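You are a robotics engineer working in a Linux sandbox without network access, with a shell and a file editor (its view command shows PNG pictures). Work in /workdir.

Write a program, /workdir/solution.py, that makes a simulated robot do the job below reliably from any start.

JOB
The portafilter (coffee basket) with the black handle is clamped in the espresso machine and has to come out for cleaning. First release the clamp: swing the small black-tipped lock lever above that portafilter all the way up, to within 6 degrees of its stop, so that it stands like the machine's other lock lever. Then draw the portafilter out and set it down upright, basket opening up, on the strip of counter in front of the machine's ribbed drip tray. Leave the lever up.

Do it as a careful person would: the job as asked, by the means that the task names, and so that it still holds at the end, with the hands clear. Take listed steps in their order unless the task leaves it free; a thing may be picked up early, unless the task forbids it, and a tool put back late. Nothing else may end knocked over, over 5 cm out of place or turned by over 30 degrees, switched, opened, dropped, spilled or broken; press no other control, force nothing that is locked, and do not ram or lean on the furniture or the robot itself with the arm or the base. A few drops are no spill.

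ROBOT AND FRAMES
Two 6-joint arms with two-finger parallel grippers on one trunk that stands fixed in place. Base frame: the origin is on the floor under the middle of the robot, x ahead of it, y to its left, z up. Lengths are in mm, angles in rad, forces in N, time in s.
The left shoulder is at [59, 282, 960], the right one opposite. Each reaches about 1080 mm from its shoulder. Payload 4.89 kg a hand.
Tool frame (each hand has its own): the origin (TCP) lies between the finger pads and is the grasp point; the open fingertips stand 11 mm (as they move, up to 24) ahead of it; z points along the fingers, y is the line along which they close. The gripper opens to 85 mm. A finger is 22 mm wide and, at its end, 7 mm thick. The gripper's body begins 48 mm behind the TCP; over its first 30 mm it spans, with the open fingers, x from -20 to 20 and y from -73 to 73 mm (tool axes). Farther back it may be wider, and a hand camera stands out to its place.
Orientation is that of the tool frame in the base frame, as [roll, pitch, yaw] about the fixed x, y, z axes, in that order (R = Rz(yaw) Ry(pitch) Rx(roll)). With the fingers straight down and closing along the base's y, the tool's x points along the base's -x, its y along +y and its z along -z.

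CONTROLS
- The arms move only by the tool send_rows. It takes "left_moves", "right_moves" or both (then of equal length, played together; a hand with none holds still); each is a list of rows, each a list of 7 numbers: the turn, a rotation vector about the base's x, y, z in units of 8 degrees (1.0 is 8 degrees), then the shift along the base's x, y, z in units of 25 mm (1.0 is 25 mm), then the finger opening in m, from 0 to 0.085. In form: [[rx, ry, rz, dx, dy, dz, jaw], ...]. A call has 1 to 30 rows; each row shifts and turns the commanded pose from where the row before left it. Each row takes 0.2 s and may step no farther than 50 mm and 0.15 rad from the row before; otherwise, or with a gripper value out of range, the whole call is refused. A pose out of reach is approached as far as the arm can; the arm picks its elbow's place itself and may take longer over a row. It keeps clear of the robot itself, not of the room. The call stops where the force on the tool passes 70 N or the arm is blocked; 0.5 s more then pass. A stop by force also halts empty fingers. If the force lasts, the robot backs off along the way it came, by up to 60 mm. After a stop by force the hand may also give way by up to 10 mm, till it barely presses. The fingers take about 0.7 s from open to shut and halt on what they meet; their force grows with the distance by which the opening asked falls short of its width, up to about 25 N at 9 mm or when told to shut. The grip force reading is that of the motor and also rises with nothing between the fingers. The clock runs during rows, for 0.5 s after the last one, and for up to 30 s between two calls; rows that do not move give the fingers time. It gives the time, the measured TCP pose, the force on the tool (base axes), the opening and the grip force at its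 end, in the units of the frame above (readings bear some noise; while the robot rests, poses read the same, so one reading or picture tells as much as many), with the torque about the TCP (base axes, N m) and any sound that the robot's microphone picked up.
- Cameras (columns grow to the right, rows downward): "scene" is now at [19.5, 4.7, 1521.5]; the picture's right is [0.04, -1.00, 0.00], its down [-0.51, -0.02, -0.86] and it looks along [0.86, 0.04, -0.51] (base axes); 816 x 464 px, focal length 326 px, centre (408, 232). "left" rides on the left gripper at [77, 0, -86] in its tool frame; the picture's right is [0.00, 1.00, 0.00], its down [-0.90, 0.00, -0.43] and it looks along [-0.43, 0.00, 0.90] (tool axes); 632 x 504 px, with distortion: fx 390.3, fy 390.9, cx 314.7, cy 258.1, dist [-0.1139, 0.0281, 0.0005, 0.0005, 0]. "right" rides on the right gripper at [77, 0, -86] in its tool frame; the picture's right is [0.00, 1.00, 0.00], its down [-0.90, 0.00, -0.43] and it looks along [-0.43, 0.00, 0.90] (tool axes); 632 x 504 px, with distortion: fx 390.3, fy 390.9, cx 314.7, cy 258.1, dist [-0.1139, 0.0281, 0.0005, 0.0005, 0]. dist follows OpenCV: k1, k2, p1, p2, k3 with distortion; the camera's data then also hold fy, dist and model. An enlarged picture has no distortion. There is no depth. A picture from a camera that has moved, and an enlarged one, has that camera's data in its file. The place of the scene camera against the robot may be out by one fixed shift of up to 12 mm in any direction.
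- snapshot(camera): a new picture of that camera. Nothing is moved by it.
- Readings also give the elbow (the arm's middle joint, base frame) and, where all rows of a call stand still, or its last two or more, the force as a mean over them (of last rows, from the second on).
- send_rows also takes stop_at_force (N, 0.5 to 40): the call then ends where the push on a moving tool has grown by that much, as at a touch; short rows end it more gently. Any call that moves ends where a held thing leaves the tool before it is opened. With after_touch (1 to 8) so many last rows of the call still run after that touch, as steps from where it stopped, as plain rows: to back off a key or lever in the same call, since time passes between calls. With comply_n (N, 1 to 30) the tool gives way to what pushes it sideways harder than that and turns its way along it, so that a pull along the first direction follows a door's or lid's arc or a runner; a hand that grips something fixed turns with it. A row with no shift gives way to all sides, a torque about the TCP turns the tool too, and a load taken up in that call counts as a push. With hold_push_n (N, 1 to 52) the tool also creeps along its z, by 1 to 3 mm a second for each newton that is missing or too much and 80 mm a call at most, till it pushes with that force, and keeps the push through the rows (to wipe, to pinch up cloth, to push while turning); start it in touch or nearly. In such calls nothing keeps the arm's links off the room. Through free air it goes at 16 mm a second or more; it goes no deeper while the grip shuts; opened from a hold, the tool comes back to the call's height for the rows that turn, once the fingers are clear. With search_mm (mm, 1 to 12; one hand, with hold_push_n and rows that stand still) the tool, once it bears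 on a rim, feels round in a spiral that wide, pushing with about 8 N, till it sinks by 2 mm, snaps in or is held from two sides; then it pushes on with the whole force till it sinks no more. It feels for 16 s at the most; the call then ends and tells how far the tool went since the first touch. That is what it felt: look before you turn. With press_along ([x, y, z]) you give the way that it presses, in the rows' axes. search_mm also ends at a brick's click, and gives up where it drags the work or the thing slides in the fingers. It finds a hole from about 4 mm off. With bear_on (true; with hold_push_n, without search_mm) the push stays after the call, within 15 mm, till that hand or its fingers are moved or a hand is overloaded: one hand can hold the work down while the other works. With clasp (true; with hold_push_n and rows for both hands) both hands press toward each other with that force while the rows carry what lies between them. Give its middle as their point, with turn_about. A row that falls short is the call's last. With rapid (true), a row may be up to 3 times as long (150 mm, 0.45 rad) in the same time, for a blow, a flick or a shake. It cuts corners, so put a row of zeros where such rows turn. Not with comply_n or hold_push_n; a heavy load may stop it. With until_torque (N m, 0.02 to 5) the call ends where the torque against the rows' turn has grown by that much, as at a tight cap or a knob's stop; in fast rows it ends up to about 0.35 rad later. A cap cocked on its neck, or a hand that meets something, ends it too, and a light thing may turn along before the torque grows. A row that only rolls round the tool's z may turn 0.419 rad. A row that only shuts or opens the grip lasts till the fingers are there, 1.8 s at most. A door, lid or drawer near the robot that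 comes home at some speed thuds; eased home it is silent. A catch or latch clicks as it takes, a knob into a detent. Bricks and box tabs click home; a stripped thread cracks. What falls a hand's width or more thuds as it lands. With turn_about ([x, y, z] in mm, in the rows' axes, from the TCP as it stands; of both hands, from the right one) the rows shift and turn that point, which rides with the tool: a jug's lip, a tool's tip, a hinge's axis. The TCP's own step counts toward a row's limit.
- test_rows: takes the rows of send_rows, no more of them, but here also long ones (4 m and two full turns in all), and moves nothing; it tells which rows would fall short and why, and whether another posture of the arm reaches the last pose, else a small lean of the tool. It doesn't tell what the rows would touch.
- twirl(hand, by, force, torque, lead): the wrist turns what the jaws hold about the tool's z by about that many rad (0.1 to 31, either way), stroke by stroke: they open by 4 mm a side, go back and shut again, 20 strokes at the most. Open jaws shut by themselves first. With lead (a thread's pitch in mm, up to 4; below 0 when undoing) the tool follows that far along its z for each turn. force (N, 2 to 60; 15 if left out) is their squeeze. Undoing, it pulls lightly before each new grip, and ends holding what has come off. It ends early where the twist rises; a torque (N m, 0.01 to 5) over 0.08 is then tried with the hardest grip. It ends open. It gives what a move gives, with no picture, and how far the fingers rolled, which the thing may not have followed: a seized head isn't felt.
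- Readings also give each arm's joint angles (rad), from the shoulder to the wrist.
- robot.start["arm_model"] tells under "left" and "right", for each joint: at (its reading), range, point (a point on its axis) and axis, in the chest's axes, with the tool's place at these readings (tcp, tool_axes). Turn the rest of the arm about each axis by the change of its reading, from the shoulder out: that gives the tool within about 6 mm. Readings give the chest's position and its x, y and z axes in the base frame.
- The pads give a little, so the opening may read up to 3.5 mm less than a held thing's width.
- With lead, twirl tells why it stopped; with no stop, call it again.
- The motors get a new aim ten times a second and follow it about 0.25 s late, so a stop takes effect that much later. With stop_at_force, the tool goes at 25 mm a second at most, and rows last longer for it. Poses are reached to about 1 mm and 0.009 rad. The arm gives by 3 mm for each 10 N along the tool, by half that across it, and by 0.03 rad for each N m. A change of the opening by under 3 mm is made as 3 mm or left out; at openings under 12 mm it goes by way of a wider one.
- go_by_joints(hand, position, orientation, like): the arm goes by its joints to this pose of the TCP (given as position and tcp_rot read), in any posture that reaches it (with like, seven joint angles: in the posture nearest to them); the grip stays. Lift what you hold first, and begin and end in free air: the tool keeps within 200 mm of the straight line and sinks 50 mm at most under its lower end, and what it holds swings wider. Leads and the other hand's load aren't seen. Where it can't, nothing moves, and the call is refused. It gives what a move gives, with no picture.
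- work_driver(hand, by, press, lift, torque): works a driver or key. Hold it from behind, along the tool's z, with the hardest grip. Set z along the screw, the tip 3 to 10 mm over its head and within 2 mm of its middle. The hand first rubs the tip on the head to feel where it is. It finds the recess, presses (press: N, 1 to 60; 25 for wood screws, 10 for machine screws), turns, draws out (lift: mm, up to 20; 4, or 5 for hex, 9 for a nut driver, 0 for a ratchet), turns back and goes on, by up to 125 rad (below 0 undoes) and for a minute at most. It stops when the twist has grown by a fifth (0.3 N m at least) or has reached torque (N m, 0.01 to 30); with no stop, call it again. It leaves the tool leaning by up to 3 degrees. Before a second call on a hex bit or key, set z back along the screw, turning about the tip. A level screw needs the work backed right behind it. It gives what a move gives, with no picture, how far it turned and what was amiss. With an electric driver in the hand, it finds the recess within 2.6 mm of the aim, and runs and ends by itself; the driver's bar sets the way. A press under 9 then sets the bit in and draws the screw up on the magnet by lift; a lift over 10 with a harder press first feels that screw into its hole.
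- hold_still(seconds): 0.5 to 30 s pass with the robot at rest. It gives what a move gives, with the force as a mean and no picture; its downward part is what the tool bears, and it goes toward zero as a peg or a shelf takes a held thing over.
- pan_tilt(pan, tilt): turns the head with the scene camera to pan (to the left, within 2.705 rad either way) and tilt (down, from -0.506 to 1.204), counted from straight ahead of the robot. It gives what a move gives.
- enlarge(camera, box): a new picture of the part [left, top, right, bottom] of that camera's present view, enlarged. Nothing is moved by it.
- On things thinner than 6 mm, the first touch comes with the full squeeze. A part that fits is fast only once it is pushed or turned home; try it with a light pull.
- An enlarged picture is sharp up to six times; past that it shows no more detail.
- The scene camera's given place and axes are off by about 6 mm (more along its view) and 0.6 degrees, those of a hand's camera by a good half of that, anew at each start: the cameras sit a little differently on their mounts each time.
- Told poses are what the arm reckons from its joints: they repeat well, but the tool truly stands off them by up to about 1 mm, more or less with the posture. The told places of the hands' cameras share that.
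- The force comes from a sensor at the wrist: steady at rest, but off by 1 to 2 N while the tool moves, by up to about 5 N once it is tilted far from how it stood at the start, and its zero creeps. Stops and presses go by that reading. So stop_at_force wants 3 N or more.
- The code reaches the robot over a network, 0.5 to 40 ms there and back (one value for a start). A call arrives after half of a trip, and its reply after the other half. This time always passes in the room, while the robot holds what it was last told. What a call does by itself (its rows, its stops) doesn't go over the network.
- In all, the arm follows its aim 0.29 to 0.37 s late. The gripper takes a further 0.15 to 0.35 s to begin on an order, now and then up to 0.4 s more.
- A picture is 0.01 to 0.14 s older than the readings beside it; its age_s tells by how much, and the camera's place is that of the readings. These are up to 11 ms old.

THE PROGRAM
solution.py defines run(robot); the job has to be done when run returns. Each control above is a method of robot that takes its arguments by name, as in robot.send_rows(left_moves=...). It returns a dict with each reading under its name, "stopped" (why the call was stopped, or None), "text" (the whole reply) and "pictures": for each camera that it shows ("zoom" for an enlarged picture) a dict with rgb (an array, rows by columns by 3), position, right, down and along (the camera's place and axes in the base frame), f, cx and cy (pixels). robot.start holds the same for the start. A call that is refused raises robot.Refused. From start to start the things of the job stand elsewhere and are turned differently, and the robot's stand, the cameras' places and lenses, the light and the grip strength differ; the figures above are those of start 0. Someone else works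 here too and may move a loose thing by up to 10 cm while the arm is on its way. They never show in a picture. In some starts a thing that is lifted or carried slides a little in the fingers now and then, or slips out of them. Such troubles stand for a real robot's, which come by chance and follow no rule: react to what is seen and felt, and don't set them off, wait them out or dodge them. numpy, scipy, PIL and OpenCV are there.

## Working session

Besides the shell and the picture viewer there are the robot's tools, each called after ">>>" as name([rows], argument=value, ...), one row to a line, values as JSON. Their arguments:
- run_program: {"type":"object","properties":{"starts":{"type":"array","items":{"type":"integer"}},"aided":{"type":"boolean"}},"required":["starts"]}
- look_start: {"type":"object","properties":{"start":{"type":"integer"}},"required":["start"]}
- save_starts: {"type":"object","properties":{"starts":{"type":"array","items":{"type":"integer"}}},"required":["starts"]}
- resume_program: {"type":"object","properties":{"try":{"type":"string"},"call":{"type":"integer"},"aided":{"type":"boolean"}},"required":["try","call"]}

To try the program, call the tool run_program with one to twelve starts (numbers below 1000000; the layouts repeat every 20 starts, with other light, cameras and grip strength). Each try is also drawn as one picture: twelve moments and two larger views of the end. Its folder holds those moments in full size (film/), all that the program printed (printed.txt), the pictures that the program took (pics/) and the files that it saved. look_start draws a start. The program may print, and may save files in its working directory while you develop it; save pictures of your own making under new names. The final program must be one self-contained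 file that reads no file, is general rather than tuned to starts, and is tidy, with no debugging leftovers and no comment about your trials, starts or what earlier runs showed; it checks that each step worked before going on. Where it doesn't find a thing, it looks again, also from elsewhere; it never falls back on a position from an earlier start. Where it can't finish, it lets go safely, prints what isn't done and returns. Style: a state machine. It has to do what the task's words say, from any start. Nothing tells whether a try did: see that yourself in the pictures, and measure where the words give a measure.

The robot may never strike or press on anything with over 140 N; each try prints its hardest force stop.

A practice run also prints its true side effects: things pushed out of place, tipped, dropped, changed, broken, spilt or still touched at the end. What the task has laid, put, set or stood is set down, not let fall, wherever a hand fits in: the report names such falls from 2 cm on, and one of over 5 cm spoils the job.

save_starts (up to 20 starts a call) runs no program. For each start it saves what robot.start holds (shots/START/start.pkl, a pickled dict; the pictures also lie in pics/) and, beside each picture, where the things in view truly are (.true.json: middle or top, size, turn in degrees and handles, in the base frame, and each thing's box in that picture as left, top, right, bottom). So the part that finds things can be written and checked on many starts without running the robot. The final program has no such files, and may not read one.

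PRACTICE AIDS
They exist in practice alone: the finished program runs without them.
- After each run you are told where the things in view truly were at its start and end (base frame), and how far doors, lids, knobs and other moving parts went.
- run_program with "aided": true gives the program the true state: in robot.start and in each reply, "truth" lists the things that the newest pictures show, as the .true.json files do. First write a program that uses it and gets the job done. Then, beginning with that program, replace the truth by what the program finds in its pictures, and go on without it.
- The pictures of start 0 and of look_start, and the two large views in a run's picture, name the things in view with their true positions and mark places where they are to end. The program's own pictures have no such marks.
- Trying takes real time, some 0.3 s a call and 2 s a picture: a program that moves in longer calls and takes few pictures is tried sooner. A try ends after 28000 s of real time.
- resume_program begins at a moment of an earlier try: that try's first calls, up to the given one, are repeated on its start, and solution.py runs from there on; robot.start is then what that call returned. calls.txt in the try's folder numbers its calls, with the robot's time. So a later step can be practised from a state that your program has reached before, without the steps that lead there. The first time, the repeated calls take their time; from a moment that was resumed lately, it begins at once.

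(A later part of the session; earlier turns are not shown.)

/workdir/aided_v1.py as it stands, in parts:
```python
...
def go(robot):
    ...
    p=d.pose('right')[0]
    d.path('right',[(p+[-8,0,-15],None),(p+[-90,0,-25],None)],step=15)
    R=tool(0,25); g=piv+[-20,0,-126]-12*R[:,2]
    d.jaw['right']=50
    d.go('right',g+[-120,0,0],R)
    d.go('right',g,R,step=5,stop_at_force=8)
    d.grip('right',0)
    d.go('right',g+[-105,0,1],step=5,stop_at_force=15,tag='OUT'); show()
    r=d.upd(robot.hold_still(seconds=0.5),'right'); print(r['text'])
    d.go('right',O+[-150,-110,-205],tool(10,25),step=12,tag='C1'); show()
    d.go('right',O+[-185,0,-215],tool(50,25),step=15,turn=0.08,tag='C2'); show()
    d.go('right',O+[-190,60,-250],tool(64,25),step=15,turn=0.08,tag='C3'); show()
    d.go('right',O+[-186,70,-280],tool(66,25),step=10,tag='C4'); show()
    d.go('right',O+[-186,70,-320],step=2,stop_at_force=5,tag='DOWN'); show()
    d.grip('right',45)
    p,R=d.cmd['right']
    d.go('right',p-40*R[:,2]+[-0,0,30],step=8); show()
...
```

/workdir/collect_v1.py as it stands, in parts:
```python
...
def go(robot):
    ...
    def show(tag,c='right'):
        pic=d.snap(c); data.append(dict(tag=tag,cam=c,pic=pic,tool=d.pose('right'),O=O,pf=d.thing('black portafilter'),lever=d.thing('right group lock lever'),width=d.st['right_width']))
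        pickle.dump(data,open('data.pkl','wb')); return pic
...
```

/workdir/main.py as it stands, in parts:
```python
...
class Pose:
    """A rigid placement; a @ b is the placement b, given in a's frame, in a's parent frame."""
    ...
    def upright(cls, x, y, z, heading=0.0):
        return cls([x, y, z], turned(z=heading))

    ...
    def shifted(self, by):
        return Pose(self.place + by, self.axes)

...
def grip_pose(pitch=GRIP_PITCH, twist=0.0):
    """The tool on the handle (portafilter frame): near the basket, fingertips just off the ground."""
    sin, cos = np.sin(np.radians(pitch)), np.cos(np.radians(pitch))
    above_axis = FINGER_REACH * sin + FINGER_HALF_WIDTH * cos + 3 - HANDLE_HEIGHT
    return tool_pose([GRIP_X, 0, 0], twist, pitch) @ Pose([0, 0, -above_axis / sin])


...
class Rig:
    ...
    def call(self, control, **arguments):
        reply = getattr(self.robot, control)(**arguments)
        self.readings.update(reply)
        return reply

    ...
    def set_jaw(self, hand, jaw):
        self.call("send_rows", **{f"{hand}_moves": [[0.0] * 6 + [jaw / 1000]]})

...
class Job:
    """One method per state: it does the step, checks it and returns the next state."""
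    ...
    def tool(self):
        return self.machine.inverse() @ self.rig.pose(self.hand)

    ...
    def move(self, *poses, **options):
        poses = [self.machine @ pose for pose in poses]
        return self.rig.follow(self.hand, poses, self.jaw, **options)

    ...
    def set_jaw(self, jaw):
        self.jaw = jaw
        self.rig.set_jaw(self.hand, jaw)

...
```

>>> run_program(starts=[70,86,95,91])

```text
start 70: the program ran to its end; ended at 88 s after 45 calls; force stops 0; side effects: none; picture: runs/016_start70/film.png
truly, at the start (base frame, mm): right group lock lever middle [577.0, -15.0, 1287.0], turned to 55.0 degrees (shut 0.0, open 55.0); black portafilter middle [631.0, -15.0, 1187.0], turned -90.0 degrees; coffee station edge top [465.0, 130.0, 980.0], turned -90.0 degrees; steam wand middle [578.0, -170.0, 1370.0], slid to 0.0 (shut 0.0, open 105.0); steam knob middle [615.0, -170.0, 1395.0], turned to 0.0 degrees (shut 0.0, open 90.0); left group lock lever middle [574.0, 235.0, 1336.0], turned to 0.0 degrees (shut 0.0, open 55.0); right flush key middle [621.0, -48.0, 1390.0], slid to -0.0 (shut 0.0, open 4.0); left flush key middle [621.0, 202.0, 1390.0], slid to -0.0 (shut 0.0, open 4.0); left long key middle [621.0, 235.0, 1390.0], slid to -0.0 (shut 0.0, open 4.0); right long key middle [621.0, -15.0, 1390.0], slid to -0.0 (shut 0.0, open 4.0); left short key middle [621.0, 268.0, 1390.0], slid to -0.0 (shut 0.0, open 4.0); right short key middle [621.0, 18.0, 1390.0], slid to -0.0 (shut 0.0, open 4.0); hot water knob middle [616.0, 390.0, 1395.0], turned to 0.0 degrees (shut 0.0, open 90.0); espresso cup middle [699.0, -105.0, 1486.0], turned 180.0 degrees; cappuccino cup middle [699.0, 170.0, 1491.0], turned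 180.0 degrees; espresso cup middle [699.0, -18.0, 1486.0], turned 180.0 degrees
truly, at the end (base frame, mm): right group lock lever middle [574.0, -15.0, 1336.0], turned to 0.0 degrees (shut 0.0, open 55.0); black portafilter middle [453.0, 207.0, 997.0], turned -24.0 degrees; coffee station edge top [465.0, 130.0, 980.0], turned -90.0 degrees; steel milk jug middle [459.0, -226.0, 1030.0], turned 20.0 degrees; steam wand middle [578.0, -170.0, 1370.0], slid to 0.0 (shut 0.0, open 105.0); steam knob middle [615.0, -170.0, 1395.0], turned to 0.0 degrees (shut 0.0, open 90.0); right flush key middle [621.0, -48.0, 1390.0], slid to -0.0 (shut 0.0, open 4.0); grinder single dose key middle [685.0, -392.0, 1260.0], slid to -0.0 (shut 0.0, open 4.0); hot water knob middle [616.0, 390.0, 1395.0], turned to 0.0 degrees (shut 0.0, open 90.0); right long key middle [621.0, -15.0, 1390.0], slid to -0.0 (shut 0.0, open 4.0); left group lock lever middle [574.0, 235.0, 1336.0], turned to 0.0 degrees (shut 0.0, open 55.0); right group piston middle [690.0, -15.0, 1234.0], slid to 0.0 (shut 0.0, open 28.0); wooden portafilter middle [570.0, -471.0, 997.0], turned -15.0 degrees; right short key middle [621.0, 18.0, 1390.0], slid to -0.0 (shut 0.0, open 4.0); grinder double dose key middle [685.0, -448.0, 1260.0], slid to -0.0 (shut 0.0, open 4.0); left short key middle [621.0, 268.0, 1390.0], slid to -0.0 (shut 0.0, open 4.0)
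truly, parts that move: right group lock lever turns from 0 (shut) to 55 (open) degrees: 55 at the start, -0 to 55 on the way, 0 at the end; steam wand slides from 0 (shut) to 105 (open) mm: 0 at the start, 0 to 0 on the way, 0 at the end; steam knob turns from 0 (shut) to 90 (open) degrees: 0 at the start, 0 to 0 on the way, 0 at the end; left group lock lever turns from 0 (shut) to 55 (open) degrees: 0 at the start, 0 to 0 on the way, 0 at the end; right flush key slides from 0 (shut) to 4 (open) mm: -0 at the start, -0 to -0 on the way, -0 at the end; left flush key slides from 0 (shut) to 4 (open) mm: -0 at the start, -0 to -0 on the way, -0 at the end; left long key slides from 0 (shut) to 4 (open) mm: -0 at the start, -0 to -0 on the way, -0 at the end; right long key slides from 0 (shut) to 4 (open) mm: -0 at the start, -0 to -0 on the way, -0 at the end

start 86: the program ran to its end; ended at 93 s after 57 calls; force stops 0; side effects: none; picture: runs/016_start86/film.png
truly, at the start (base frame, mm): right group lock lever middle [577.0, -115.0, 1287.0], turned to 55.0 degrees (shut 0.0, open 55.0); black portafilter middle [631.0, -115.0, 1187.0], turned -90.0 degrees; coffee station edge top [465.0, 30.0, 980.0], turned -90.0 degrees; left group lock lever middle [574.0, 135.0, 1336.0], turned to 0.0 degrees (shut 0.0, open 55.0); hot water knob middle [616.0, 290.0, 1395.0], turned to 0.0 degrees (shut 0.0, open 90.0); left short key middle [621.0, 168.0, 1390.0], slid to -0.0 (shut 0.0, open 4.0); left group piston middle [690.0, 135.0, 1234.0], slid to 0.0 (shut 0.0, open 28.0); left long key middle [621.0, 135.0, 1390.0], slid to -0.0 (shut 0.0, open 4.0); left flush key middle [621.0, 102.0, 1390.0], slid to -0.0 (shut 0.0, open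 4.0); steam wand middle [578.0, -270.0, 1370.0], slid to 0.0 (shut 0.0, open 105.0); right flush key middle [621.0, -148.0, 1390.0], slid to -0.0 (shut 0.0, open 4.0); steam knob middle [615.0, -270.0, 1395.0], turned to 0.0 degrees (shut 0.0, open 90.0); right long key middle [621.0, -115.0, 1390.0], slid to -0.0 (shut 0.0, open 4.0); right short key middle [621.0, -82.0, 1390.0], slid to -0.0 (shut 0.0, open 4.0); cappuccino cup middle [699.0, 300.0, 1491.0], turned 180.0 degrees; cappuccino cup middle [699.0, 185.0, 1491.0], turned 180.0 degrees
truly, at the end (base frame, mm): black portafilter middle [454.0, 106.0, 997.0], turned -24.0 degrees; coffee station edge top [465.0, 30.0, 980.0], turned -90.0 degrees; right group piston middle [690.0, -115.0, 1234.0], slid to 0.0 (shut 0.0, open 28.0); right long key middle [621.0, -115.0, 1390.0], slid to -0.0 (shut 0.0, open 4.0); right short key middle [621.0, -82.0, 1390.0], slid to -0.0 (shut 0.0, open 4.0); right flush key middle [621.0, -148.0, 1390.0], slid to -0.0 (shut 0.0, open 4.0); steam wand middle [578.0, -270.0, 1370.0], slid to 0.0 (shut 0.0, open 105.0); steel milk jug middle [459.0, -326.0, 1030.0], turned 20.0 degrees; steam knob middle [615.0, -270.0, 1395.0], turned to 0.0 degrees (shut 0.0, open 90.0); left group piston middle [690.0, 135.0, 1234.0], slid to 0.0 (shut 0.0, open 28.0); espresso cup middle [699.0, -118.0, 1486.0], turned 180.0 degrees; espresso cup middle [699.0, -31.0, 1486.0], turned 180.0 degrees; espresso cup middle [699.0, -205.0, 1486.0], turned 180.0 degrees; cappuccino cup middle [699.0, 70.0, 1491.0], turned 180.0 degrees
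truly, parts that move: right group lock lever turns from 0 (shut) to 55 (open) degrees: 55 at the start, -0 to 55 on the way, 0 at the end; left group lock lever turns from 0 (shut) to 55 (open) degrees: 0 at the start, 0 to 0 on the way, 0 at the end; hot water knob turns from 0 (shut) to 90 (open) degrees: 0 at the start, 0 to 0 on the way, 0 at the end; left short key slides from 0 (shut) to 4 (open) mm: -0 at the start, -0 to -0 on the way, -0 at the end; left group piston slides from 0 (shut) to 28 (open) mm: 0 at the start, 0 to 0 on the way, 0 at the end; left long key slides from 0 (shut) to 4 (open) mm: -0 at the start, -0 to -0 on the way, -0 at the end; left flush key slides from 0 (shut) to 4 (open) mm: -0 at the start, -0 to -0 on the way, -0 at the end; steam wand slides from 0 (shut) to 105 (open) mm: 0 at the start, 0 to 0 on the way, 0 at the end
Not done: standing the portafilter on the strip, because the portafilter is neither on its shelf, the tray nor the strip.

start 95: the program ran to its end; ended at 266 s after 136 calls; force stops 0; side effects: none; picture: runs/016_start95/film.png
truly, at the start (base frame, mm): right group lock lever middle [677.0, -115.0, 1287.0], turned to 55.0 degrees (shut 0.0, open 55.0); black portafilter middle [731.0, -115.0, 1187.0], turned -90.0 degrees; coffee station edge top [565.0, 30.0, 980.0], turned -90.0 degrees; left group lock lever middle [674.0, 135.0, 1336.0], turned to 0.0 degrees (shut 0.0, open 55.0); left flush key middle [721.0, 102.0, 1390.0], slid to -0.0 (shut 0.0, open 4.0); left long key middle [721.0, 135.0, 1390.0], slid to -0.0 (shut 0.0, open 4.0); left short key middle [721.0, 168.0, 1390.0], slid to -0.0 (shut 0.0, open 4.0); steam wand middle [678.0, -270.0, 1370.0],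 slid to 0.0 (shut 0.0, open 105.0); hot water knob middle [716.0, 290.0, 1395.0], turned to 0.0 degrees (shut 0.0, open 90.0); steam knob middle [715.0, -270.0, 1395.0], turned to 0.0 degrees (shut 0.0, open 90.0); right flush key middle [721.0, -148.0, 1390.0], slid to -0.0 (shut 0.0, open 4.0); right long key middle [721.0, -115.0, 1390.0], slid to -0.0 (shut 0.0, open 4.0); right short key middle [721.0, -82.0, 1390.0], slid to -0.0 (shut 0.0, open 4.0); cappuccino cup middle [799.0, 70.0, 1491.0], turned 180.0 degrees; cappuccino cup middle [799.0, 185.0, 1491.0], turned 180.0 degrees
truly, at the end (base frame, mm): right group lock lever middle [674.0, -115.0, 1336.0], turned to 0.0 degrees (shut 0.0, open 55.0); black portafilter middle [744.0, -115.0, 1187.0], turned -90.0 degrees; coffee station edge top [565.0, 30.0, 980.0], turned -90.0 degrees; right group piston middle [790.0, -115.0, 1234.0], slid to 0.0 (shut 0.0, open 28.0); right long key middle [721.0, -115.0, 1390.0], slid to -0.0 (shut 0.0, open 4.0); right flush key middle [721.0, -148.0, 1390.0], slid to -0.0 (shut 0.0, open 4.0); right short key middle [721.0, -82.0, 1390.0], slid to -0.0 (shut 0.0, open 4.0); steam wand middle [678.0, -270.0, 1370.0], slid to 0.0 (shut 0.0, open 105.0); steel milk jug middle [559.0, -326.0, 1030.0], turned 20.0 degrees; steam knob middle [715.0, -270.0, 1395.0], turned to 0.0 degrees (shut 0.0, open 90.0); left group lock lever middle [674.0, 135.0, 1336.0], turned to 0.0 degrees (shut 0.0, open 55.0); left flush key middle [721.0, 102.0, 1390.0], slid to -0.0 (shut 0.0, open 4.0); left group piston middle [790.0, 135.0, 1234.0], slid to 0.0 (shut 0.0, open 28.0); left long key middle [721.0, 135.0, 1390.0], slid to -0.0 (shut 0.0, open 4.0); left short key middle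 [721.0, 168.0, 1390.0], slid to -0.0 (shut 0.0, open 4.0); espresso cup middle [799.0, -118.0, 1486.0], turned 180.0 degrees
truly, parts that move: right group lock lever turns from 0 (shut) to 55 (open) degrees: 55 at the start, -0 to 55 on the way, 0 at the end; left group lock lever turns from 0 (shut) to 55 (open) degrees: 0 at the start, 0 to 0 on the way, 0 at the end; left flush key slides from 0 (shut) to 4 (open) mm: -0 at the start, -0 to -0 on the way, -0 at the end; left long key slides from 0 (shut) to 4 (open) mm: -0 at the start, -0 to -0 on the way, -0 at the end; left short key slides from 0 (shut) to 4 (open) mm: -0 at the start, -0 to -0 on the way, -0 at the end; steam wand slides from 0 (shut) to 105 (open) mm: 0 at the start, 0 to 0 on the way, 0 at the end; hot water knob turns from 0 (shut) to 90 (open) degrees: 0 at the start, 0 to 0 on the way, 0 at the end; steam knob turns from 0 (shut) to 90 (open) degrees: 0 at the start, 0 to 0 on the way, 0 at the end
Not done: standing the portafilter on the strip, because the step CHECK_LEVER keeps failing.

start 91: the program ran to its end; ended at 75 s after 36 calls; force stops 0; side effects: none; picture: runs/016_start91/film.png
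truly, at the start (base frame, mm): right group lock lever middle [677.0, -15.0, 1287.0], turned to 55.0 degrees (shut 0.0, open 55.0); black portafilter middle [731.0, -15.0, 1187.0], turned -90.0 degrees; coffee station edge top [565.0, 130.0, 980.0], turned -90.0 degrees; steam wand middle [678.0, -170.0, 1370.0], slid to 0.0 (shut 0.0, open 105.0); left group lock lever middle [674.0, 235.0, 1336.0], turned to 0.0 degrees (shut 0.0, open 55.0); steam knob middle [715.0, -170.0, 1395.0], turned to 0.0 degrees (shut 0.0, open 90.0); right flush key middle [721.0, -48.0, 1390.0], slid to -0.0 (shut 0.0, open 4.0); left flush key middle [721.0, 202.0, 1390.0], slid to -0.0 (shut 0.0, open 4.0); right long key middle [721.0, -15.0, 1390.0], slid to -0.0 (shut 0.0, open 4.0); left long key middle [721.0, 235.0, 1390.0], slid to -0.0 (shut 0.0, open 4.0); right short key middle [721.0, 18.0, 1390.0], slid to -0.0 (shut 0.0, open 4.0); left short key middle [721.0, 268.0, 1390.0], slid to -0.0 (shut 0.0, open 4.0); espresso cup middle [799.0, -105.0, 1486.0], turned 180.0 degrees; hot water knob middle [716.0, 390.0, 1395.0], turned to 0.0 degrees (shut 0.0, open 90.0); cappuccino cup middle [799.0, 170.0, 1491.0], turned 180.0 degrees; espresso cup middle [799.0, -18.0, 1486.0], turned 180.0 degrees
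truly, at the end (base frame, mm): right group lock lever middle [674.0, -15.0, 1336.0], turned to 0.0 degrees (shut 0.0, open 55.0); black portafilter middle [557.0, 215.0, 997.0], turned -24.0 degrees; coffee station edge top [565.0, 130.0, 980.0], turned -90.0 degrees; steel milk jug middle [559.0, -226.0, 1030.0], turned 20.0 degrees; steam wand middle [678.0, -170.0, 1370.0], slid to 0.0 (shut 0.0, open 105.0); steam knob middle [715.0, -170.0, 1395.0], turned to 0.0 degrees (shut 0.0, open 90.0); right flush key middle [721.0, -48.0, 1390.0], slid to -0.0 (shut 0.0, open 4.0); grinder single dose key middle [785.0, -392.0, 1260.0], slid to -0.0 (shut 0.0, open 4.0); wooden portafilter middle [670.0, -422.0, 997.0], turned -15.0 degrees; right long key middle [721.0, -15.0, 1390.0], slid to -0.0 (shut 0.0, open 4.0); right group piston middle [790.0, -15.0, 1234.0], slid to 0.0 (shut 0.0, open 28.0); right short key middle [721.0, 18.0, 1390.0], slid to -0.0 (shut 0.0, open 4.0); grinder double dose key middle [785.0, -448.0, 1260.0], slid to -0.0 (shut 0.0, open 4.0); espresso cup middle [799.0, -105.0, 1486.0], turned 180.0 degrees; bean hopper gate middle [839.0, -420.0, 1376.0], slid to 35.0 (shut 0.0, open 35.0); hot water knob middle [716.0, 390.0, 1395.0], turned to 0.0 degrees (shut 0.0, open 90.0)
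truly, parts that move: right group lock lever turns from 0 (shut) to 55 (open) degrees: 55 at the start, -0 to 55 on the way, 0 at the end; steam wand slides from 0 (shut) to 105 (open) mm: 0 at the start, 0 to 0 on the way, 0 at the end; left group lock lever turns from 0 (shut) to 55 (open) degrees: 0 at the start, 0 to 0 on the way, 0 at the end; steam knob turns from 0 (shut) to 90 (open) degrees: 0 at the start, 0 to 0 on the way, 0 at the end; right flush key slides from 0 (shut) to 4 (open) mm: -0 at the start, -0 to -0 on the way, -0 at the end; left flush key slides from 0 (shut) to 4 (open) mm: -0 at the start, -0 to -0 on the way, -0 at the end; right long key slides from 0 (shut) to 4 (open) mm: -0 at the start, -0 to -0 on the way, -0 at the end; left long key slides from 0 (shut) to 4 (open) mm: -0 at the start, -0 to -0 on the way, -0 at the end
```

```bash
cd /workdir && cut -c1-260 runs/016_start95/log.txt | head -70
```

```text
CLEAR_VIEW
   1 send_rows 3.3 [289.3, 420.4, 1370.3] F [1.1, -0.4, 0.9] M [0.06, 0.14, 0.02] w 85.3 g 0.1   
   2 send_rows 6.0 [290.4, -419.8, 1370.5] F [0.3, 0.6, -0.5] M [-0.1, 0.05, 0.01] w 85.3 g 0.0   
FIND_MACHINE
   3 pan_tilt 7.1 [290.4, -419.7, 1370.5] F [-0.1, 0.8, -0.4] M [-0.12, -0.02, 0.02] w 85.3 g 0.1   
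      search_panel (Pose([ 730.     0.  1319.8],0.0), 0.8967369794845581) 1.4s
      fit_panel (Pose([ 727.38    1.91 1318.27],-0.9), np.float64(0.9344262295081968)) 0.0s
        best find_machine [(-1, 0.89)]
   MACHINE Pose([ 727.38    1.91 1318.27],-0.9) [0. 0. 0. 0. 0. 0.] 3
TURN_WRIST
   6 go_by_joints 12.9 [-244.72 -170.4   -50.37] F [5.1, 1.6, -3.1] M [0.06, -0.52, 0.02] w 85.3 g 0.1   
SURVEY
   7 send_rows 14.6 [-215.84 -124.54   30.13] F [4.9, 1.2, -4.4] M [0.22, -0.76, 0.19] w 85.3 g 0.0   
      search_panel (Pose([ 735.15   13.78 1306.27],1.1), 0.8811978697776794) 0.1s
   9 send_rows 17.4 [-199.23 -125.07  -59.87] F [5.7, 0.1, -2.5] M [-0.02, -0.49, 0.08] w 85.3 g 0.0   
   11 send_rows 21.5 [-199.13 -125.17  -59.87] F [5.5, 0.9, -2.3] M [-0.01, -0.48, -0.04] w 85.3 g 0.1   
      survey (array([-14.11,  -4.19,   7.22,  -0.84, -31.08,  -2.56,  -1.01,  -6.22,   0.41,  -0.12,  -0.16]), array([0.94, 0.94, 0.88, 0.91, 0.91, 0.88, 0.44, 0.98, 0.69]))
   MACHINE Pose([ 721.12    9.32 1313.5 ],0.3) [-2.56 -1.01 -6.22  0.41 -0.12 -0.16] 3
RAISE_LEVER
   13 send_rows 24.1 [-142.19 -125.38  -78.7 ] F [5.7, 1.0, -2.0] M [-0.05, -0.42, -0.09] w 0.0 g 26.1   
   14 send_rows 27.8 [ -71.89 -125.8   -80.9 ] F [5.1, 0.1, -2.1] M [-0.05, -0.44, 0.02] w 0.0 g 26.9   
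   15 send_rows 33.3 [ -77.59 -124.67    6.5 ] F [6.2, 1.4, -5.5] M [-0.05, -0.47, -0.11] w 0.0 g 23.4 stopped in row 24 (right hand): the force on the tool changed by as much as was asked; the commanded pose now   
   16 send_rows 35.2 [-157.79 -125.01   -3.6 ] F [6.0, 0.4, -1.9] M [-0.03, -0.41, -0.02] w 0.0 g 26.6   
CHECK_LEVER
   17 send_rows 36.5 [-190.1  -149.87   25.  ] F [5.4, 0.9, -3.7] M [0.06, -0.66, 0.07] w 85.3 g 0.0   
      fit_lever (np.float64(23.909557118517725), np.float64(0.9090909090909091)) 0.0s
GRASP
   19 send_rows 38.6 [-165.15 -160.48 -109.8 ] F [2.9, 0.9, -1.9] M [-0.03, -0.18, 0.05] w 50.5 g 0.0   
        best grasp [(Pose([  67.93 -124.73 -124.8 ],-0.2), 0.96), (Pose([  51.73 -124.2  -124.8 ],0.1), 0.55)]
   21 send_rows 39.9 [-127.28 -123.95 -121.7 ] F [4.0, 0.0, -1.5] M [-0.04, -0.04, 0.05] w 50.5 g 0.0   
   22 send_rows 45.4 [ -11.79 -124.37 -122.2 ] F [1.6, 0.2, 0.0] M [-0.06, 0.01, 0.02] w 50.5 g 0.0   
   23 send_rows 47.3 [ -11.79 -124.47 -122.  ] F [3.7, -0.3, -0.8] M [-0.07, -0.01, 0.03] w 25.9 g 31.6   
DRAW_OUT
   24 send_rows 48.6 [ -15.79 -124.95 -123.1 ] F [6.3, -0.8, -1.0] M [-0.06, 0.13, 0.1] w 25.1 g 32.8 stopped in row 4 (right hand): the force on the tool changed by as much as was asked; the commanded pose now l  
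LET_GO
   25 send_rows 50.1 [ -16.09 -124.85 -121.7 ] F [4.1, -0.2, -0.9] M [-0.04, -0.02, 0.08] w 50.5 g 0.2   
   26 send_rows 53.3 [-165.29 -125.08 -121.9 ] F [4.3, -0.3, -1.4] M [0.0, -0.03, 0.05] w 50.5 g 0.2   
CHECK_LEVER
   27 send_rows 55.6 [-190.6  -150.26   25.3 ] F [5.2, 0.9, -3.1] M [0.05, -0.58, 0.03] w 85.3 g 0.1   
      fit_lever (np.float64(24.207648132154667), np.float64(0.9090909090909091)) 0.0s
GRASP
   29 send_rows 57.7 [-164.55 -159.98 -110.5 ] F [2.8, 0.4, -2.8] M [0.03, -0.3, 0.09] w 50.5 g 0.0   
        best grasp [(Pose([  79.99 -124.92 -124.8 ],-0.4), 0.93), (Pose([  49.14 -124.54 -124.8 ],-0.0), 0.36)]
   31 send_rows 59.0 [-114.39 -124.11 -121.2 ] F [3.4, -0.9, -1.6] M [0.01, -0.1, 0.16] w 50.5 g 0.1   
   32 send_rows 64.3 [  -0.39 -124.62 -121.3 ] F [1.7, 0.2, -0.3] M [-0.06, -0.03, 0.05] w 50.5 g 0.1   
   33 send_rows 65.8 [   0.01 -124.72 -121.1 ] F [3.7, -0.3, 0.8] M [-0.06, -0.25, 0.05] w 25.9 g 32.0   
DRAW_OUT
   34 send_rows 67.6 [ -15.09 -125.36 -122.3 ] F [5.1, 0.6, -1.9] M [-0.1, 0.02, 0.01] w 25.1 g 33.5 stopped in row 6 (right hand): the force on the tool changed by as much as was asked; the commanded pose now l  
LET_GO
   35 send_rows 69.0 [ -15.19 -125.16 -121.3 ] F [3.3, -0.1, -1.5] M [-0.05, -0.1, 0.04] w 50.5 g 0.1   
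   36 send_rows 72.3 [-164.79 -125.68 -121.6 ] F [4.5, -0.1, -2.7] M [-0.03, -0.18, 0.04] w 50.5 g 0.1   
CHECK_LEVER
   37 send_rows 74.6 [-190.1  -150.27   24.8 ] F [5.4, 0.5, -3.3] M [0.03, -0.62, 0.1] w 85.3 g 0.0   
      fit_lever (np.float64(24.09278741007902), np.float64(0.8787878787878788)) 0.0s
GRASP
   39 send_rows 76.7 [-165.75 -159.68 -110.2 ] F [3.4, 0.0, -2.2] M [0.02, -0.18, 0.16] w 50.5 g 0.0   
        best grasp [(Pose([  80.87 -124.63 -124.8 ],-0.0), 0.96), (Pose([  36.09 -126.56 -124.8 ],-0.7), 0.28)]
   41 send_rows 78.0 [-113.39 -124.51 -121.8 ] F [3.7, -0.5, -1.4] M [0.01, -0.05, 0.12] w 50.5 g 0.1   
   42 send_rows 83.3 [   1.31 -125.03 -121.4 ] F [1.0, 0.0, 0.0] M [-0.03, -0.03, 0.03] w 50.5 g 0.1   
   43 send_rows 84.8 [   1.71 -125.03 -121.7 ] F [3.5, -0.2, -1.4] M [0.01, -0.02, 0.06] w 25.9 g 32.1   
DRAW_OUT
   44 send_rows 86.6 [ -15.39 -125.66 -122.5 ] F [5.9, -0.5, -0.8] M [-0.01, 0.3, 0.15] w 25.1 g 33.0 stopped in row 7 (right hand): the force on the tool changed by as much as was asked; the commanded pose now l  
LET_GO
   45 send_rows 87.9 [ -15.79 -125.65 -121.5 ] F [3.8, 0.2, -0.9] M [-0.06, -0.05, -0.01] w 50.5 g 0.1   
   46 send_rows 91.2 [-165.69 -125.58 -121.7 ] F [3.4, 0.1, -1.1] M [-0.03, -0.05, 0.02] w 50.5 g 0.0   
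CHECK_LEVER
   47 send_rows 93.4 [-190.6  -149.86   25.7 ] F [5.6, 0.7, -3.4] M [0.06, -0.64, 0.09] w 85.3 g 0.1   
      fit_lever (np.float64(24.124099033675968), np.float64(0.9393939393939394)) 0.0s
GRASP
   49 send_rows 95.6 [-164.45 -160.38 -109.6 ] F [3.6, 0.1, -2.1] M [0.04, -0.17, 0.16] w 50.5 g 0.1   
```

```bash
cd /workdir && cut -c1-260 runs/016_start86/log.txt | sed -n '/^GRASP/,$p'
```

```text
GRASP
   19 send_rows 38.8 [-165.26 -161.03 -109.67] F [2.2, 1.7, 1.0] M [0.01, 0.29, -0.32] w 49.9 g 0.0   
        best grasp [(Pose([  66.7  -124.45 -124.8 ],0.2), 0.89), (Pose([  54.17 -124.53 -124.8 ],0.3), 0.45)]
   21 send_rows 40.1 [-128.15 -124.64 -121.57] F [2.3, 1.4, 1.3] M [0.02, 0.34, -0.36] w 49.9 g 0.1   
   22 send_rows 45.5 [ -13.05 -124.96 -121.97] F [1.3, 1.4, 1.4] M [0.01, 0.27, -0.37] w 49.9 g 0.1   
   23 send_rows 47.4 [ -13.05 -125.06 -121.87] F [2.6, 1.5, 1.3] M [0.02, 0.3, -0.38] w 25.2 g 25.4   
DRAW_OUT
   24 send_rows 53.0 [-110.85 -124.79 -119.97] F [2.2, 1.5, 0.2] M [0.02, 0.67, -0.38] w 24.7 g 25.6   
CARRY
   25 send_rows 54.6 [-111.75 -124.58 -219.47] F [2.3, 1.7, 1.0] M [0.01, 0.62, -0.41] w 24.7 g 25.7   
   26 send_rows 56.7 [-206.37  -96.32 -220.77] F [2.7, 1.6, -1.6] M [0.02, 0.28, -0.08] w 24.7 g 26.0   
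   27 send_rows 58.1 [-199.81  -74.14 -290.57] F [2.2, 1.7, -1.5] M [-0.01, 0.25, -0.02] w 24.7 g 25.8   
   28 send_rows 60.4 [-178.18   77.5  -289.67] F [1.5, 1.0, -2.6] M [0.12, 0.13, 0.04] w 24.7 g 25.3   
SET_DOWN
   29 send_rows 63.9 [-178.39   76.7  -311.37] F [1.2, 1.6, -2.9] M [0.4, 0.08, 0.03] w 24.7 g 25.6 stopped in row 14 (right hand): the force on the tool changed by as much as was asked; the commanded pose now   
LET_GO
   30 send_rows 66.2 [-178.59   76.81 -311.87] F [1.6, 1.1, -1.9] M [0.38, 0.02, 0.06] w 49.9 g 0.0   
   31 send_rows 68.3 [-188.66   51.53 -264.37] F [1.5, 1.2, -2.7] M [0.42, 0.03, 0.04] w 49.9 g 0.2   
INSPECT
   32 send_rows 72.5 [-214.83 -329.79  -89.87] F [1.9, 1.2, 0.2] M [-0.03, 0.26, -0.24] w 85.2 g 0.0   
   33 pan_tilt 73.6 [-215.03 -329.49  -89.97] F [2.3, 1.4, 0.3] M [-0.04, 0.3, -0.24] w 85.2 g 0.0   
      search_panel (Pose([ 609.93    9.39 1323.8 ],0.9), 0.904471755027771) 1.1s
      fit_panel (Pose([ 620.91   13.12 1319.81],-0.2), np.float64(0.8773148148148148)) 0.0s
        best search_portafilter []
      search_portafilter None 0.1s
        best search_portafilter [(Pose([  55.51 -382.95 -246.01],172.0), 0.45)]
      search_portafilter None 0.7s
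   38 pan_tilt 76.8 [-215.03 -329.49  -89.97] F [2.5, 1.5, -0.1] M [-0.04, 0.28, -0.24] w 85.2 g 0.0   
      search_panel (Pose([ 608.29   22.88 1322.5 ],-3.7), 0.9164496064186096) 0.9s
      fit_panel (Pose([ 624.95   12.37 1317.12],-2.2), np.float64(0.9320843091334895)) 0.0s
        best search_portafilter []
      search_portafilter None 0.3s
        best search_portafilter []
      search_portafilter None 0.7s
   43 pan_tilt 80.2 [-215.03 -329.49  -89.97] F [2.4, 1.5, 0.1] M [-0.04, 0.29, -0.25] w 85.2 g 0.1   
      search_panel (Pose([ 605.39   15.9  1325.6 ],-2.6), 0.8741940855979919) 1.0s
      fit_panel (Pose([ 614.25   13.55 1323.4 ],-0.8), np.float64(0.9377162629757786)) 0.0s
        best search_portafilter []
      search_portafilter None 0.1s
        best search_portafilter []
      search_portafilter None 0.6s
   48 pan_tilt 83.6 [-215.03 -329.49  -89.97] F [2.6, 1.8, 0.3] M [-0.08, 0.33, -0.28] w 85.2 g 0.1   
      search_panel (Pose([ 618.82   22.06 1319.9 ],3.3), 0.6911413669586182) 0.8s
   50 pan_tilt 86.2 [-215.03 -329.49  -89.97] F [2.6, 1.4, 0.4] M [-0.05, 0.34, -0.25] w 85.2 g 0.0   
      search_panel (Pose([ 641.4    13.73 1323.9 ],-9.5), 0.6926358342170715) 1.0s
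GRASP
   52 send_rows 89.7 [-165.75 -159.93 -109.87] F [2.7, 1.3, 0.8] M [0.03, 0.3, -0.29] w 49.9 g 0.0   
        best grasp [(Pose([  29.51 -126.57 -124.8 ],-0.5), 0.34), (Pose([  44.6 -125.4 -124.8],0.7), 0.09)]
   54 send_rows 91.3 [-164.17 -200.04 -109.87] F [2.7, 1.8, -0.9] M [0.11, 0.12, -0.2] w 49.9 g 0.1   
        best grasp [(Pose([  30.6  -125.32 -124.8 ],-0.1), 0.14), (Pose([  65.25 -124.86 -124.8 ],0.2), 0.06)]
   56 send_rows 93.2 [-164.92 -110.93 -110.27] F [2.2, 1.7, 1.2] M [-0.01, 0.32, -0.42] w 49.9 g 0.0   
        best grasp [(Pose([  28.33 -121.78 -124.8 ],0.6), 0.35), (Pose([  70.33 -124.9  -124.8 ],-1.3), 0.08)]
```

View /workdir/runs/016_start95/film.png

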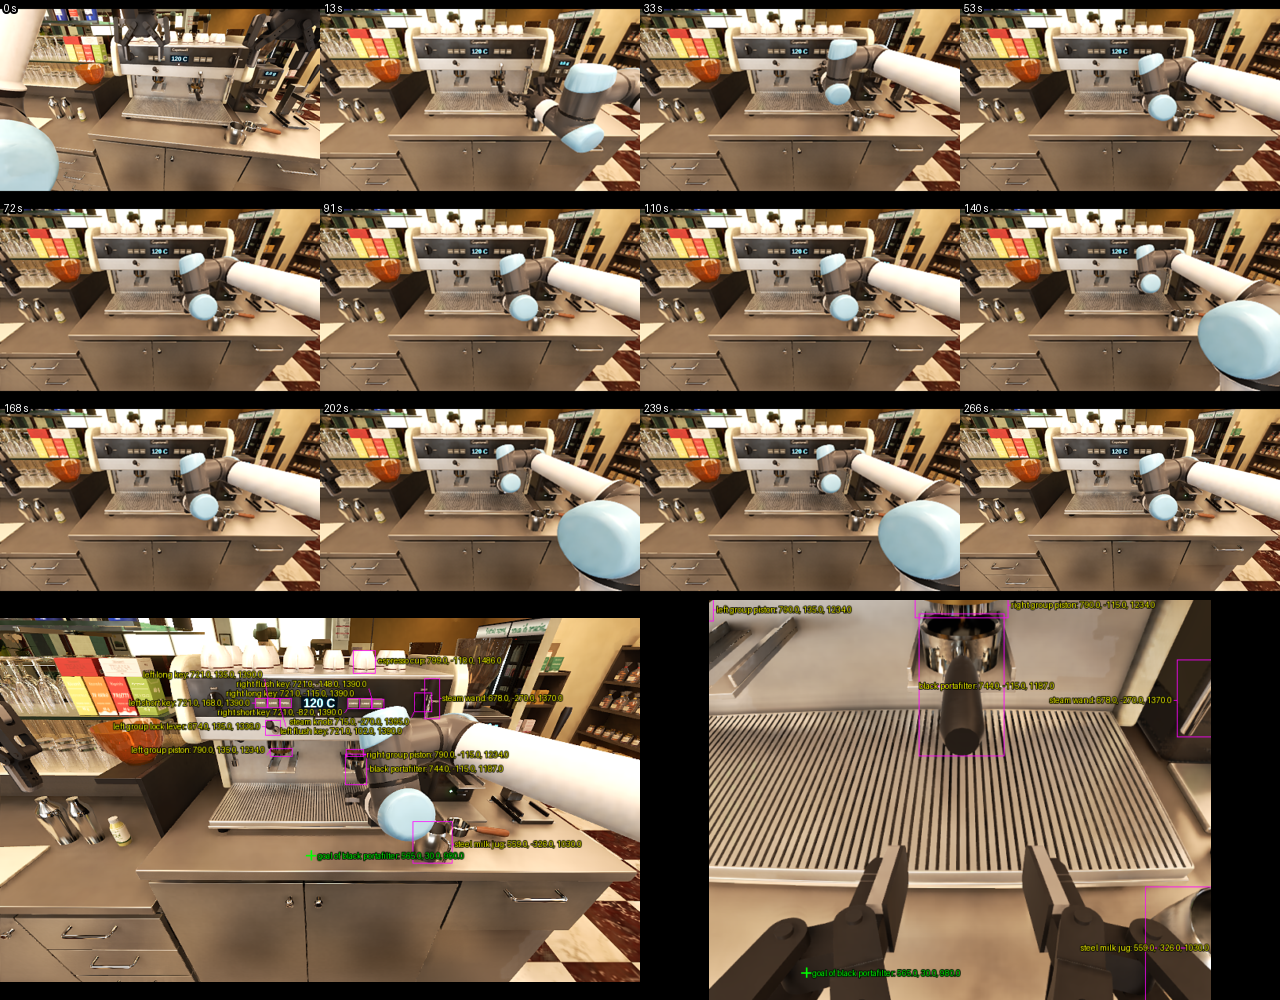

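```bash
cd /workdir && sed -n 20,36p runs/016_start95/calls.txt | cut -c1-400; ls runs/016_start95 runs/016_start95/pics runs/016_start95/film; grep -A2 DRAW_OUT runs/016_start{70,91}/log.txt runs/012_start7*/log.txt | cut -c1-220; grep -B3 DRAW_OUT runs/016_start{70,91}/log.txt runs/012_start7*/log.txt | cut -c1-220; grep MACHINE runs/016_start*/log.txt
```

```text
20 38.6 s snapshot
21 39.9 s send_rows
22 45.4 s send_rows
23 47.3 s send_rows
24 48.6 s send_rows
25 50.1 s send_rows
26 53.3 s send_rows
27 55.6 s send_rows
28 55.6 s snapshot
29 57.7 s send_rows
30 57.7 s snapshot
31 59.0 s send_rows
32 64.3 s send_rows
33 65.8 s send_rows
34 67.6 s send_rows
35 69.0 s send_rows
36 72.3 s send_rows
runs/016_start95:
calls.txt
data.pkl
film
film.png
log.txt
pics
printed.txt
solution.py

runs/016_start95/film:
00_0s.png
01_13s.png
02_33s.png
03_53s.png
04_72s.png
05_91s.png
06_110s.png
07_140s.png
08_168s.png
09_202s.png
10_239s.png
11_266s.png

runs/016_start95/pics:
000_left.json
000_left.png
000_right.json
000_right.png
000_scene.json
000_scene.png
005_scene.json
005_scene.png
006_zoom.json
006_zoom.png
010_right.json
010_right.png
012_right.json
012_right.png
015_right.json
015_right.png
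023_right.json
023_right.png
026_right.json
026_right.png
036_right.json
036_right.png
038_right.json
038_right.png
049_right.json
049_right.png
051_right.json
051_right.png
062_right.json
062_right.png
064_right.json
064_right.png
075_right.json
075_right.png
077_right.json
077_right.png
087_right.json
087_right.png
089_right.json
089_right.png
099_right.json
099_right.png
101_right.json
101_right.png
111_right.json
111_right.png
113_right.json
113_right.png
123_right.json
123_right.png
125_right.json
125_right.png
134_right.json
134_right.png
137_right.json
137_right.png
146_right.json
146_right.png
148_right.json
148_right.png
157_right.json
157_right.png
159_right.json
159_right.png
runs/016_start70/log.txt:DRAW_OUT
runs/016_start70/log.txt-   24 send_rows 53.0 [-110.49 -125.65 -120.18] F [3.0, -0.6, -4.7] M [0.02, 0.17, 0.15] w 25.1 g 25.9   
runs/016_start70/log.txt-CARRY
--
runs/016_start91/log.txt:DRAW_OUT
runs/016_start91/log.txt-   24 send_rows 52.7 [-111.33 -124.27 -119.86] F [-2.4, 0.9, -2.8] M [-0.12, 0.01, -0.14] w 24.7 g 37.8   
runs/016_start91/log.txt-CARRY
--
runs/012_start70/log.txt:DRAW_OUT
runs/012_start70/log.txt-   26 send_rows 54.9 [-135.76 -124.26 -121.62] F [2.3, -0.8, -2.7] M [0.04, 0.2, 0.18] w 25.1 g 25.5   
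runs/012_start70/log.txt-CARRY
--
runs/012_start71/log.txt:DRAW_OUT
runs/012_start71/log.txt-   26 send_rows 53.5 [-135.73 -122.51 -121.61] F [3.3, 2.3, -3.6] M [-0.2, 0.1, -0.27] w 25.3 g 32.0   
runs/012_start71/log.txt-CARRY
runs/016_start70/log.txt-   21 send_rows 40.9 [-128.29 -125.51 -120.88] F [2.1, -1.1, -2.4] M [0.04, -0.15, 0.22] w 50.5 g 0.0   
runs/016_start70/log.txt-   22 send_rows 46.4 [ -12.99 -125.19 -120.98] F [1.9, -0.3, -2.5] M [-0.01, -0.19, 0.12] w 50.5 g 0.0   
runs/016_start70/log.txt-   23 send_rows 48.3 [ -12.99 -125.29 -120.88] F [2.1, -0.4, -2.1] M [-0.02, -0.15, 0.09] w 25.1 g 25.8   
runs/016_start70/log.txt:DRAW_OUT
--
runs/016_start91/log.txt-   21 send_rows 40.4 [-127.53 -124.93 -121.66] F [-2.1, 0.4, -1.8] M [-0.09, -0.33, -0.07] w 50.5 g 0.1   
runs/016_start91/log.txt-   22 send_rows 45.8 [ -13.03 -125.36 -122.06] F [-3.6, 0.7, -0.4] M [-0.12, -0.26, -0.12] w 50.5 g 0.0   
runs/016_start91/log.txt-   23 send_rows 47.3 [ -12.53 -125.26 -121.46] F [-2.2, 0.5, -1.2] M [-0.13, -0.31, -0.11] w 25.1 g 37.2   
runs/016_start91/log.txt:DRAW_OUT
--
runs/012_start70/log.txt-   23 send_rows 41.8 [-135.86 -124.46 -121.22] F [2.2, -0.6, -2.3] M [0.02, -0.13, 0.16] w 50.5 g 0.1   
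runs/012_start70/log.txt-   24 send_rows 46.7 [ -30.46 -124.39 -121.52] F [1.8, -0.5, -2.3] M [0.01, -0.17, 0.13] w 50.5 g 0.0   
runs/012_start70/log.txt-   25 send_rows 48.9 [ -30.46 -124.59 -121.42] F [2.8, -1.5, -1.6] M [-0.03, -0.08, 0.1] w 26.2 g 25.2   
runs/012_start70/log.txt:DRAW_OUT
--
runs/012_start71/log.txt-   23 send_rows 41.4 [-136.35 -125.31 -119.81] F [2.9, 1.7, -3.8] M [-0.19, -0.35, -0.18] w 50.4 g 0.1   
runs/012_start71/log.txt-   24 send_rows 46.3 [ -30.54 -123.21 -120.51] F [2.8, 1.8, -3.3] M [-0.18, -0.29, -0.21] w 50.4 g 0.1   
runs/012_start71/log.txt-   25 send_rows 47.7 [ -30.64 -123.6  -120.31] F [2.6, 0.4, -2.5] M [-0.22, -0.35, -0.34] w 25.3 g 31.8   
runs/012_start71/log.txt:DRAW_OUT
runs/016_start70/log.txt:FIND_MACHINE
runs/016_start70/log.txt:   MACHINE Pose([ 618.66   99.23 1315.19],1.0) [0. 0. 0. 0. 0. 0.] 3
runs/016_start70/log.txt:   MACHINE Pose([ 622.89  110.12 1314.38],0.1) [-1.59 -2.54 -7.35  0.24  0.13 -0.3 ] 3
runs/016_start86/log.txt:FIND_MACHINE
runs/016_start86/log.txt:   MACHINE Pose([ 620.8    13.19 1319.91],-0.1) [0. 0. 0. 0. 0. 0.] 3
runs/016_start86/log.txt:   MACHINE Pose([ 623.6     9.6  1315.07],0.2) [-1.29  0.97 -5.08 -0.15  0.11 -0.3 ] 3
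runs/016_start91/log.txt:FIND_MACHINE
runs/016_start91/log.txt:   MACHINE Pose([ 713.72  110.81 1316.76],1.8) [0. 0. 0. 0. 0. 0.] 3
runs/016_start91/log.txt:   MACHINE Pose([ 722.56  110.1  1314.96],0.2) [ 0.09  1.73  6.2  -0.28  0.04  0.1 ] 3
runs/016_start95/log.txt:FIND_MACHINE
runs/016_start95/log.txt:   MACHINE Pose([ 727.38    1.91 1318.27],-0.9) [0. 0. 0. 0. 0. 0.] 3
runs/016_start95/log.txt:   MACHINE Pose([ 721.12    9.32 1313.5 ],0.3) [-2.56 -1.01 -6.22  0.41 -0.12 -0.16] 3
```

```bash
cd /workdir && cat > exp1.py <<'EOF'

def run(robot):
    np.set_printoptions(precision=1,suppress=True,linewidth=200)
    j=Job(robot); j.machine=Pose.upright(721.12,9.32,1313.5,0.3); j.side=-1; j.hand='right'; j.jaw=50
    def rep(tag):
        r=j.rig.call('hold_still',seconds=0.6)
        r2=j.rig.call('snapshot',camera='right')
        t=[x for x in r2['truth'] if 'black portafilter' in str(x.get('name'))]
        t=t[0] if t else {}
        print(tag,j.tool().place,r['right_contact_force'],r['right_moment'],r['right_width'],{k:v for k,v in t.items() if k not in('name','box')})
    rep('before')
    tg=Pose.upright(67.93,-124.73,-124.8,-0.2)@grip_pose()
    for d in (-24,-16,-8,0):
        print(j.move(tg.shifted([d,0,0]),step=5,stop_at_force=7)); rep(f'in{d}')
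    j.set_jaw(0); rep('shut')
    print(j.move(tg.shifted([-30,0,0]),step=5,stop_at_force=15)); rep('pull')
    j.set_jaw(50); rep('open')
    j.move(tg.shifted([-60,0,0]),step=12); rep('back')
EOF
cat main.py exp1.py > solution.py
```

```text
(no output)
```

>>> resume_program(try="016_start95", call=21, aided=true)

```text
start 95: the program ran to its end; ended at 64 s after 26 calls; force stops 0; side effects: none; picture: runs/017_start95/film.png
truly, at the start (base frame, mm): right group lock lever middle [677.0, -115.0, 1287.0], turned to 55.0 degrees (shut 0.0, open 55.0); black portafilter middle [731.0, -115.0, 1187.0], turned -90.0 degrees; coffee station edge top [565.0, 30.0, 980.0], turned -90.0 degrees; left group lock lever middle [674.0, 135.0, 1336.0], turned to 0.0 degrees (shut 0.0, open 55.0); left flush key middle [721.0, 102.0, 1390.0], slid to -0.0 (shut 0.0, open 4.0); left long key middle [721.0, 135.0, 1390.0], slid to -0.0 (shut 0.0, open 4.0); left short key middle [721.0, 168.0, 1390.0], slid to -0.0 (shut 0.0, open 4.0); steam wand middle [678.0, -270.0, 1370.0], slid to 0.0 (shut 0.0, open 105.0); hot water knob middle [716.0, 290.0, 1395.0], turned to 0.0 degrees (shut 0.0, open 90.0); steam knob middle [715.0, -270.0, 1395.0], turned to 0.0 degrees (shut 0.0, open 90.0); right flush key middle [721.0, -148.0, 1390.0], slid to -0.0 (shut 0.0, open 4.0); right long key middle [721.0, -115.0, 1390.0], slid to -0.0 (shut 0.0, open 4.0); right short key middle [721.0, -82.0, 1390.0], slid to -0.0 (shut 0.0, open 4.0); cappuccino cup middle [799.0, 70.0, 1491.0], turned 180.0 degrees; cappuccino cup middle [799.0, 185.0, 1491.0], turned 180.0 degrees
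truly, at the end (base frame, mm): black portafilter middle [744.0, -115.0, 1187.0], turned -90.0 degrees; coffee station edge top [565.0, 30.0, 980.0], turned -90.0 degrees; right group piston middle [790.0, -115.0, 1234.0], slid to 0.0 (shut 0.0, open 28.0); right short key middle [721.0, -82.0, 1390.0], slid to -0.0 (shut 0.0, open 4.0); steam wand middle [678.0, -270.0, 1370.0], slid to 0.0 (shut 0.0, open 105.0); steam knob middle [715.0, -270.0, 1395.0], turned to 0.0 degrees (shut 0.0, open 90.0); steel milk jug middle [559.0, -326.0, 1030.0], turned 20.0 degrees; left group lock lever middle [674.0, 135.0, 1336.0], turned to 0.0 degrees (shut 0.0, open 55.0); left group piston middle [790.0, 135.0, 1234.0], slid to 0.0 (shut 0.0, open 28.0); left flush key middle [721.0, 102.0, 1390.0], slid to -0.0 (shut 0.0, open 4.0); left long key middle [721.0, 135.0, 1390.0], slid to -0.0 (shut 0.0, open 4.0); espresso cup middle [799.0, -118.0, 1486.0], turned 180.0 degrees; espresso cup middle [799.0, -31.0, 1486.0], turned 180.0 degrees; espresso cup middle [799.0, -205.0, 1486.0], turned 180.0 degrees; left short key middle [721.0, 168.0, 1390.0], slid to -0.0 (shut 0.0, open 4.0); cappuccino cup middle [799.0, 70.0, 1491.0], turned 180.0 degrees
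truly, parts that move: right group lock lever turns from 0 (shut) to 55 (open) degrees: 55 at the start, -0 to 55 on the way, 0 at the end; left group lock lever turns from 0 (shut) to 55 (open) degrees: 0 at the start, 0 to 0 on the way, 0 at the end; left flush key slides from 0 (shut) to 4 (open) mm: -0 at the start, -0 to -0 on the way, -0 at the end; left long key slides from 0 (shut) to 4 (open) mm: -0 at the start, -0 to -0 on the way, -0 at the end; left short key slides from 0 (shut) to 4 (open) mm: -0 at the start, -0 to -0 on the way, -0 at the end; steam wand slides from 0 (shut) to 105 (open) mm: 0 at the start, 0 to 0 on the way, 0 at the end; hot water knob turns from 0 (shut) to 90 (open) degrees: 0 at the start, 0 to 0 on the way, 0 at the end; steam knob turns from 0 (shut) to 90 (open) degrees: 0 at the start, 0 to 0 on the way, 0 at the end
before [-127.4 -124.2 -121.9] [4.3, 0.0, -1.7] [-0.05, -0.06, 0.04] 50.5 {'centre': [731.0, -115.0, 1187.0], 'size': [73.0, 188.0, 34.0], 'yaw': -90.0, 'tilt': 0, 'foot_top_z': [1170.0, 1203.0]}
None
in-24 [ -35.8 -124.2 -122. ] [3.1, 0.5, -0.8] [-0.06, -0.01, -0.02] 50.5 {'centre': [731.0, -115.0, 1187.0], 'size': [73.0, 188.0, 34.0], 'yaw': -90.0, 'tilt': 0, 'foot_top_z': [1170.0, 1203.0]}
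None
in-16 [ -27.8 -124.5 -121.4] [2.6, 0.1, -0.6] [-0.06, -0.03, 0.02] 50.5 {'centre': [732.0, -115.0, 1187.0], 'size': [73.0, 188.0, 34.0], 'yaw': -90.0, 'tilt': 0, 'foot_top_z': [1170.0, 1204.0]}
None
in-8 [ -20.5 -124.6 -121.7] [2.1, 0.3, -0.6] [-0.06, -0.1, 0.01] 50.5 {'centre': [739.0, -115.0, 1187.0], 'size': [73.0, 188.0, 34.0], 'yaw': -90.0, 'tilt': 0, 'foot_top_z': [1169.0, 1204.0]}
None
in0 [ -11.3 -124.5 -121. ] [2.5, 0.2, -0.4] [-0.06, 0.0, 0.01] 50.5 {'centre': [747.0, -115.0, 1187.0], 'size': [73.0, 188.0, 34.0], 'yaw': -90.0, 'tilt': 0, 'foot_top_z': [1170.0, 1204.0]}
shut [ -10.8 -124.5 -121.8] [4.1, 0.6, -1.0] [-0.09, -0.01, -0.03] 25.7 {'centre': [747.0, -115.0, 1186.0], 'size': [73.0, 188.0, 34.0], 'yaw': -90.0, 'tilt': 1, 'foot_top_z': [1169.0, 1204.0]}
stopped in row 4 (right hand): the force on the tool changed by as much as was asked; the commanded pose now lies on the row's line, as far along as the tool got
pull [ -14.9 -125.1 -122.6] [4.7, 0.1, -1.7] [-0.03, 0.27, 0.08] 25.1 {'centre': [744.0, -115.0, 1186.0], 'size': [73.0, 188.0, 34.0], 'yaw': -90.0, 'tilt': 1, 'foot_top_z': [1167.0, 1205.0]}
open [ -15.1 -124.2 -121.5] [3.8, 0.2, -1.0] [-0.03, -0.03, 0.03] 50.5 {'centre': [744.0, -115.0, 1187.0], 'size': [73.0, 188.0, 34.0], 'yaw': -90.0, 'tilt': 0, 'foot_top_z': [1170.0, 1204.0]}
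back [ -72.3 -124.9 -121.6] [4.0, -0.2, -2.0] [-0.01, -0.12, 0.07] 50.5 {'centre': [744.0, -115.0, 1187.0], 'size': [73.0, 188.0, 34.0], 'yaw': -90.0, 'tilt': 0, 'foot_top_z': [1170.0, 1203.0]}
```

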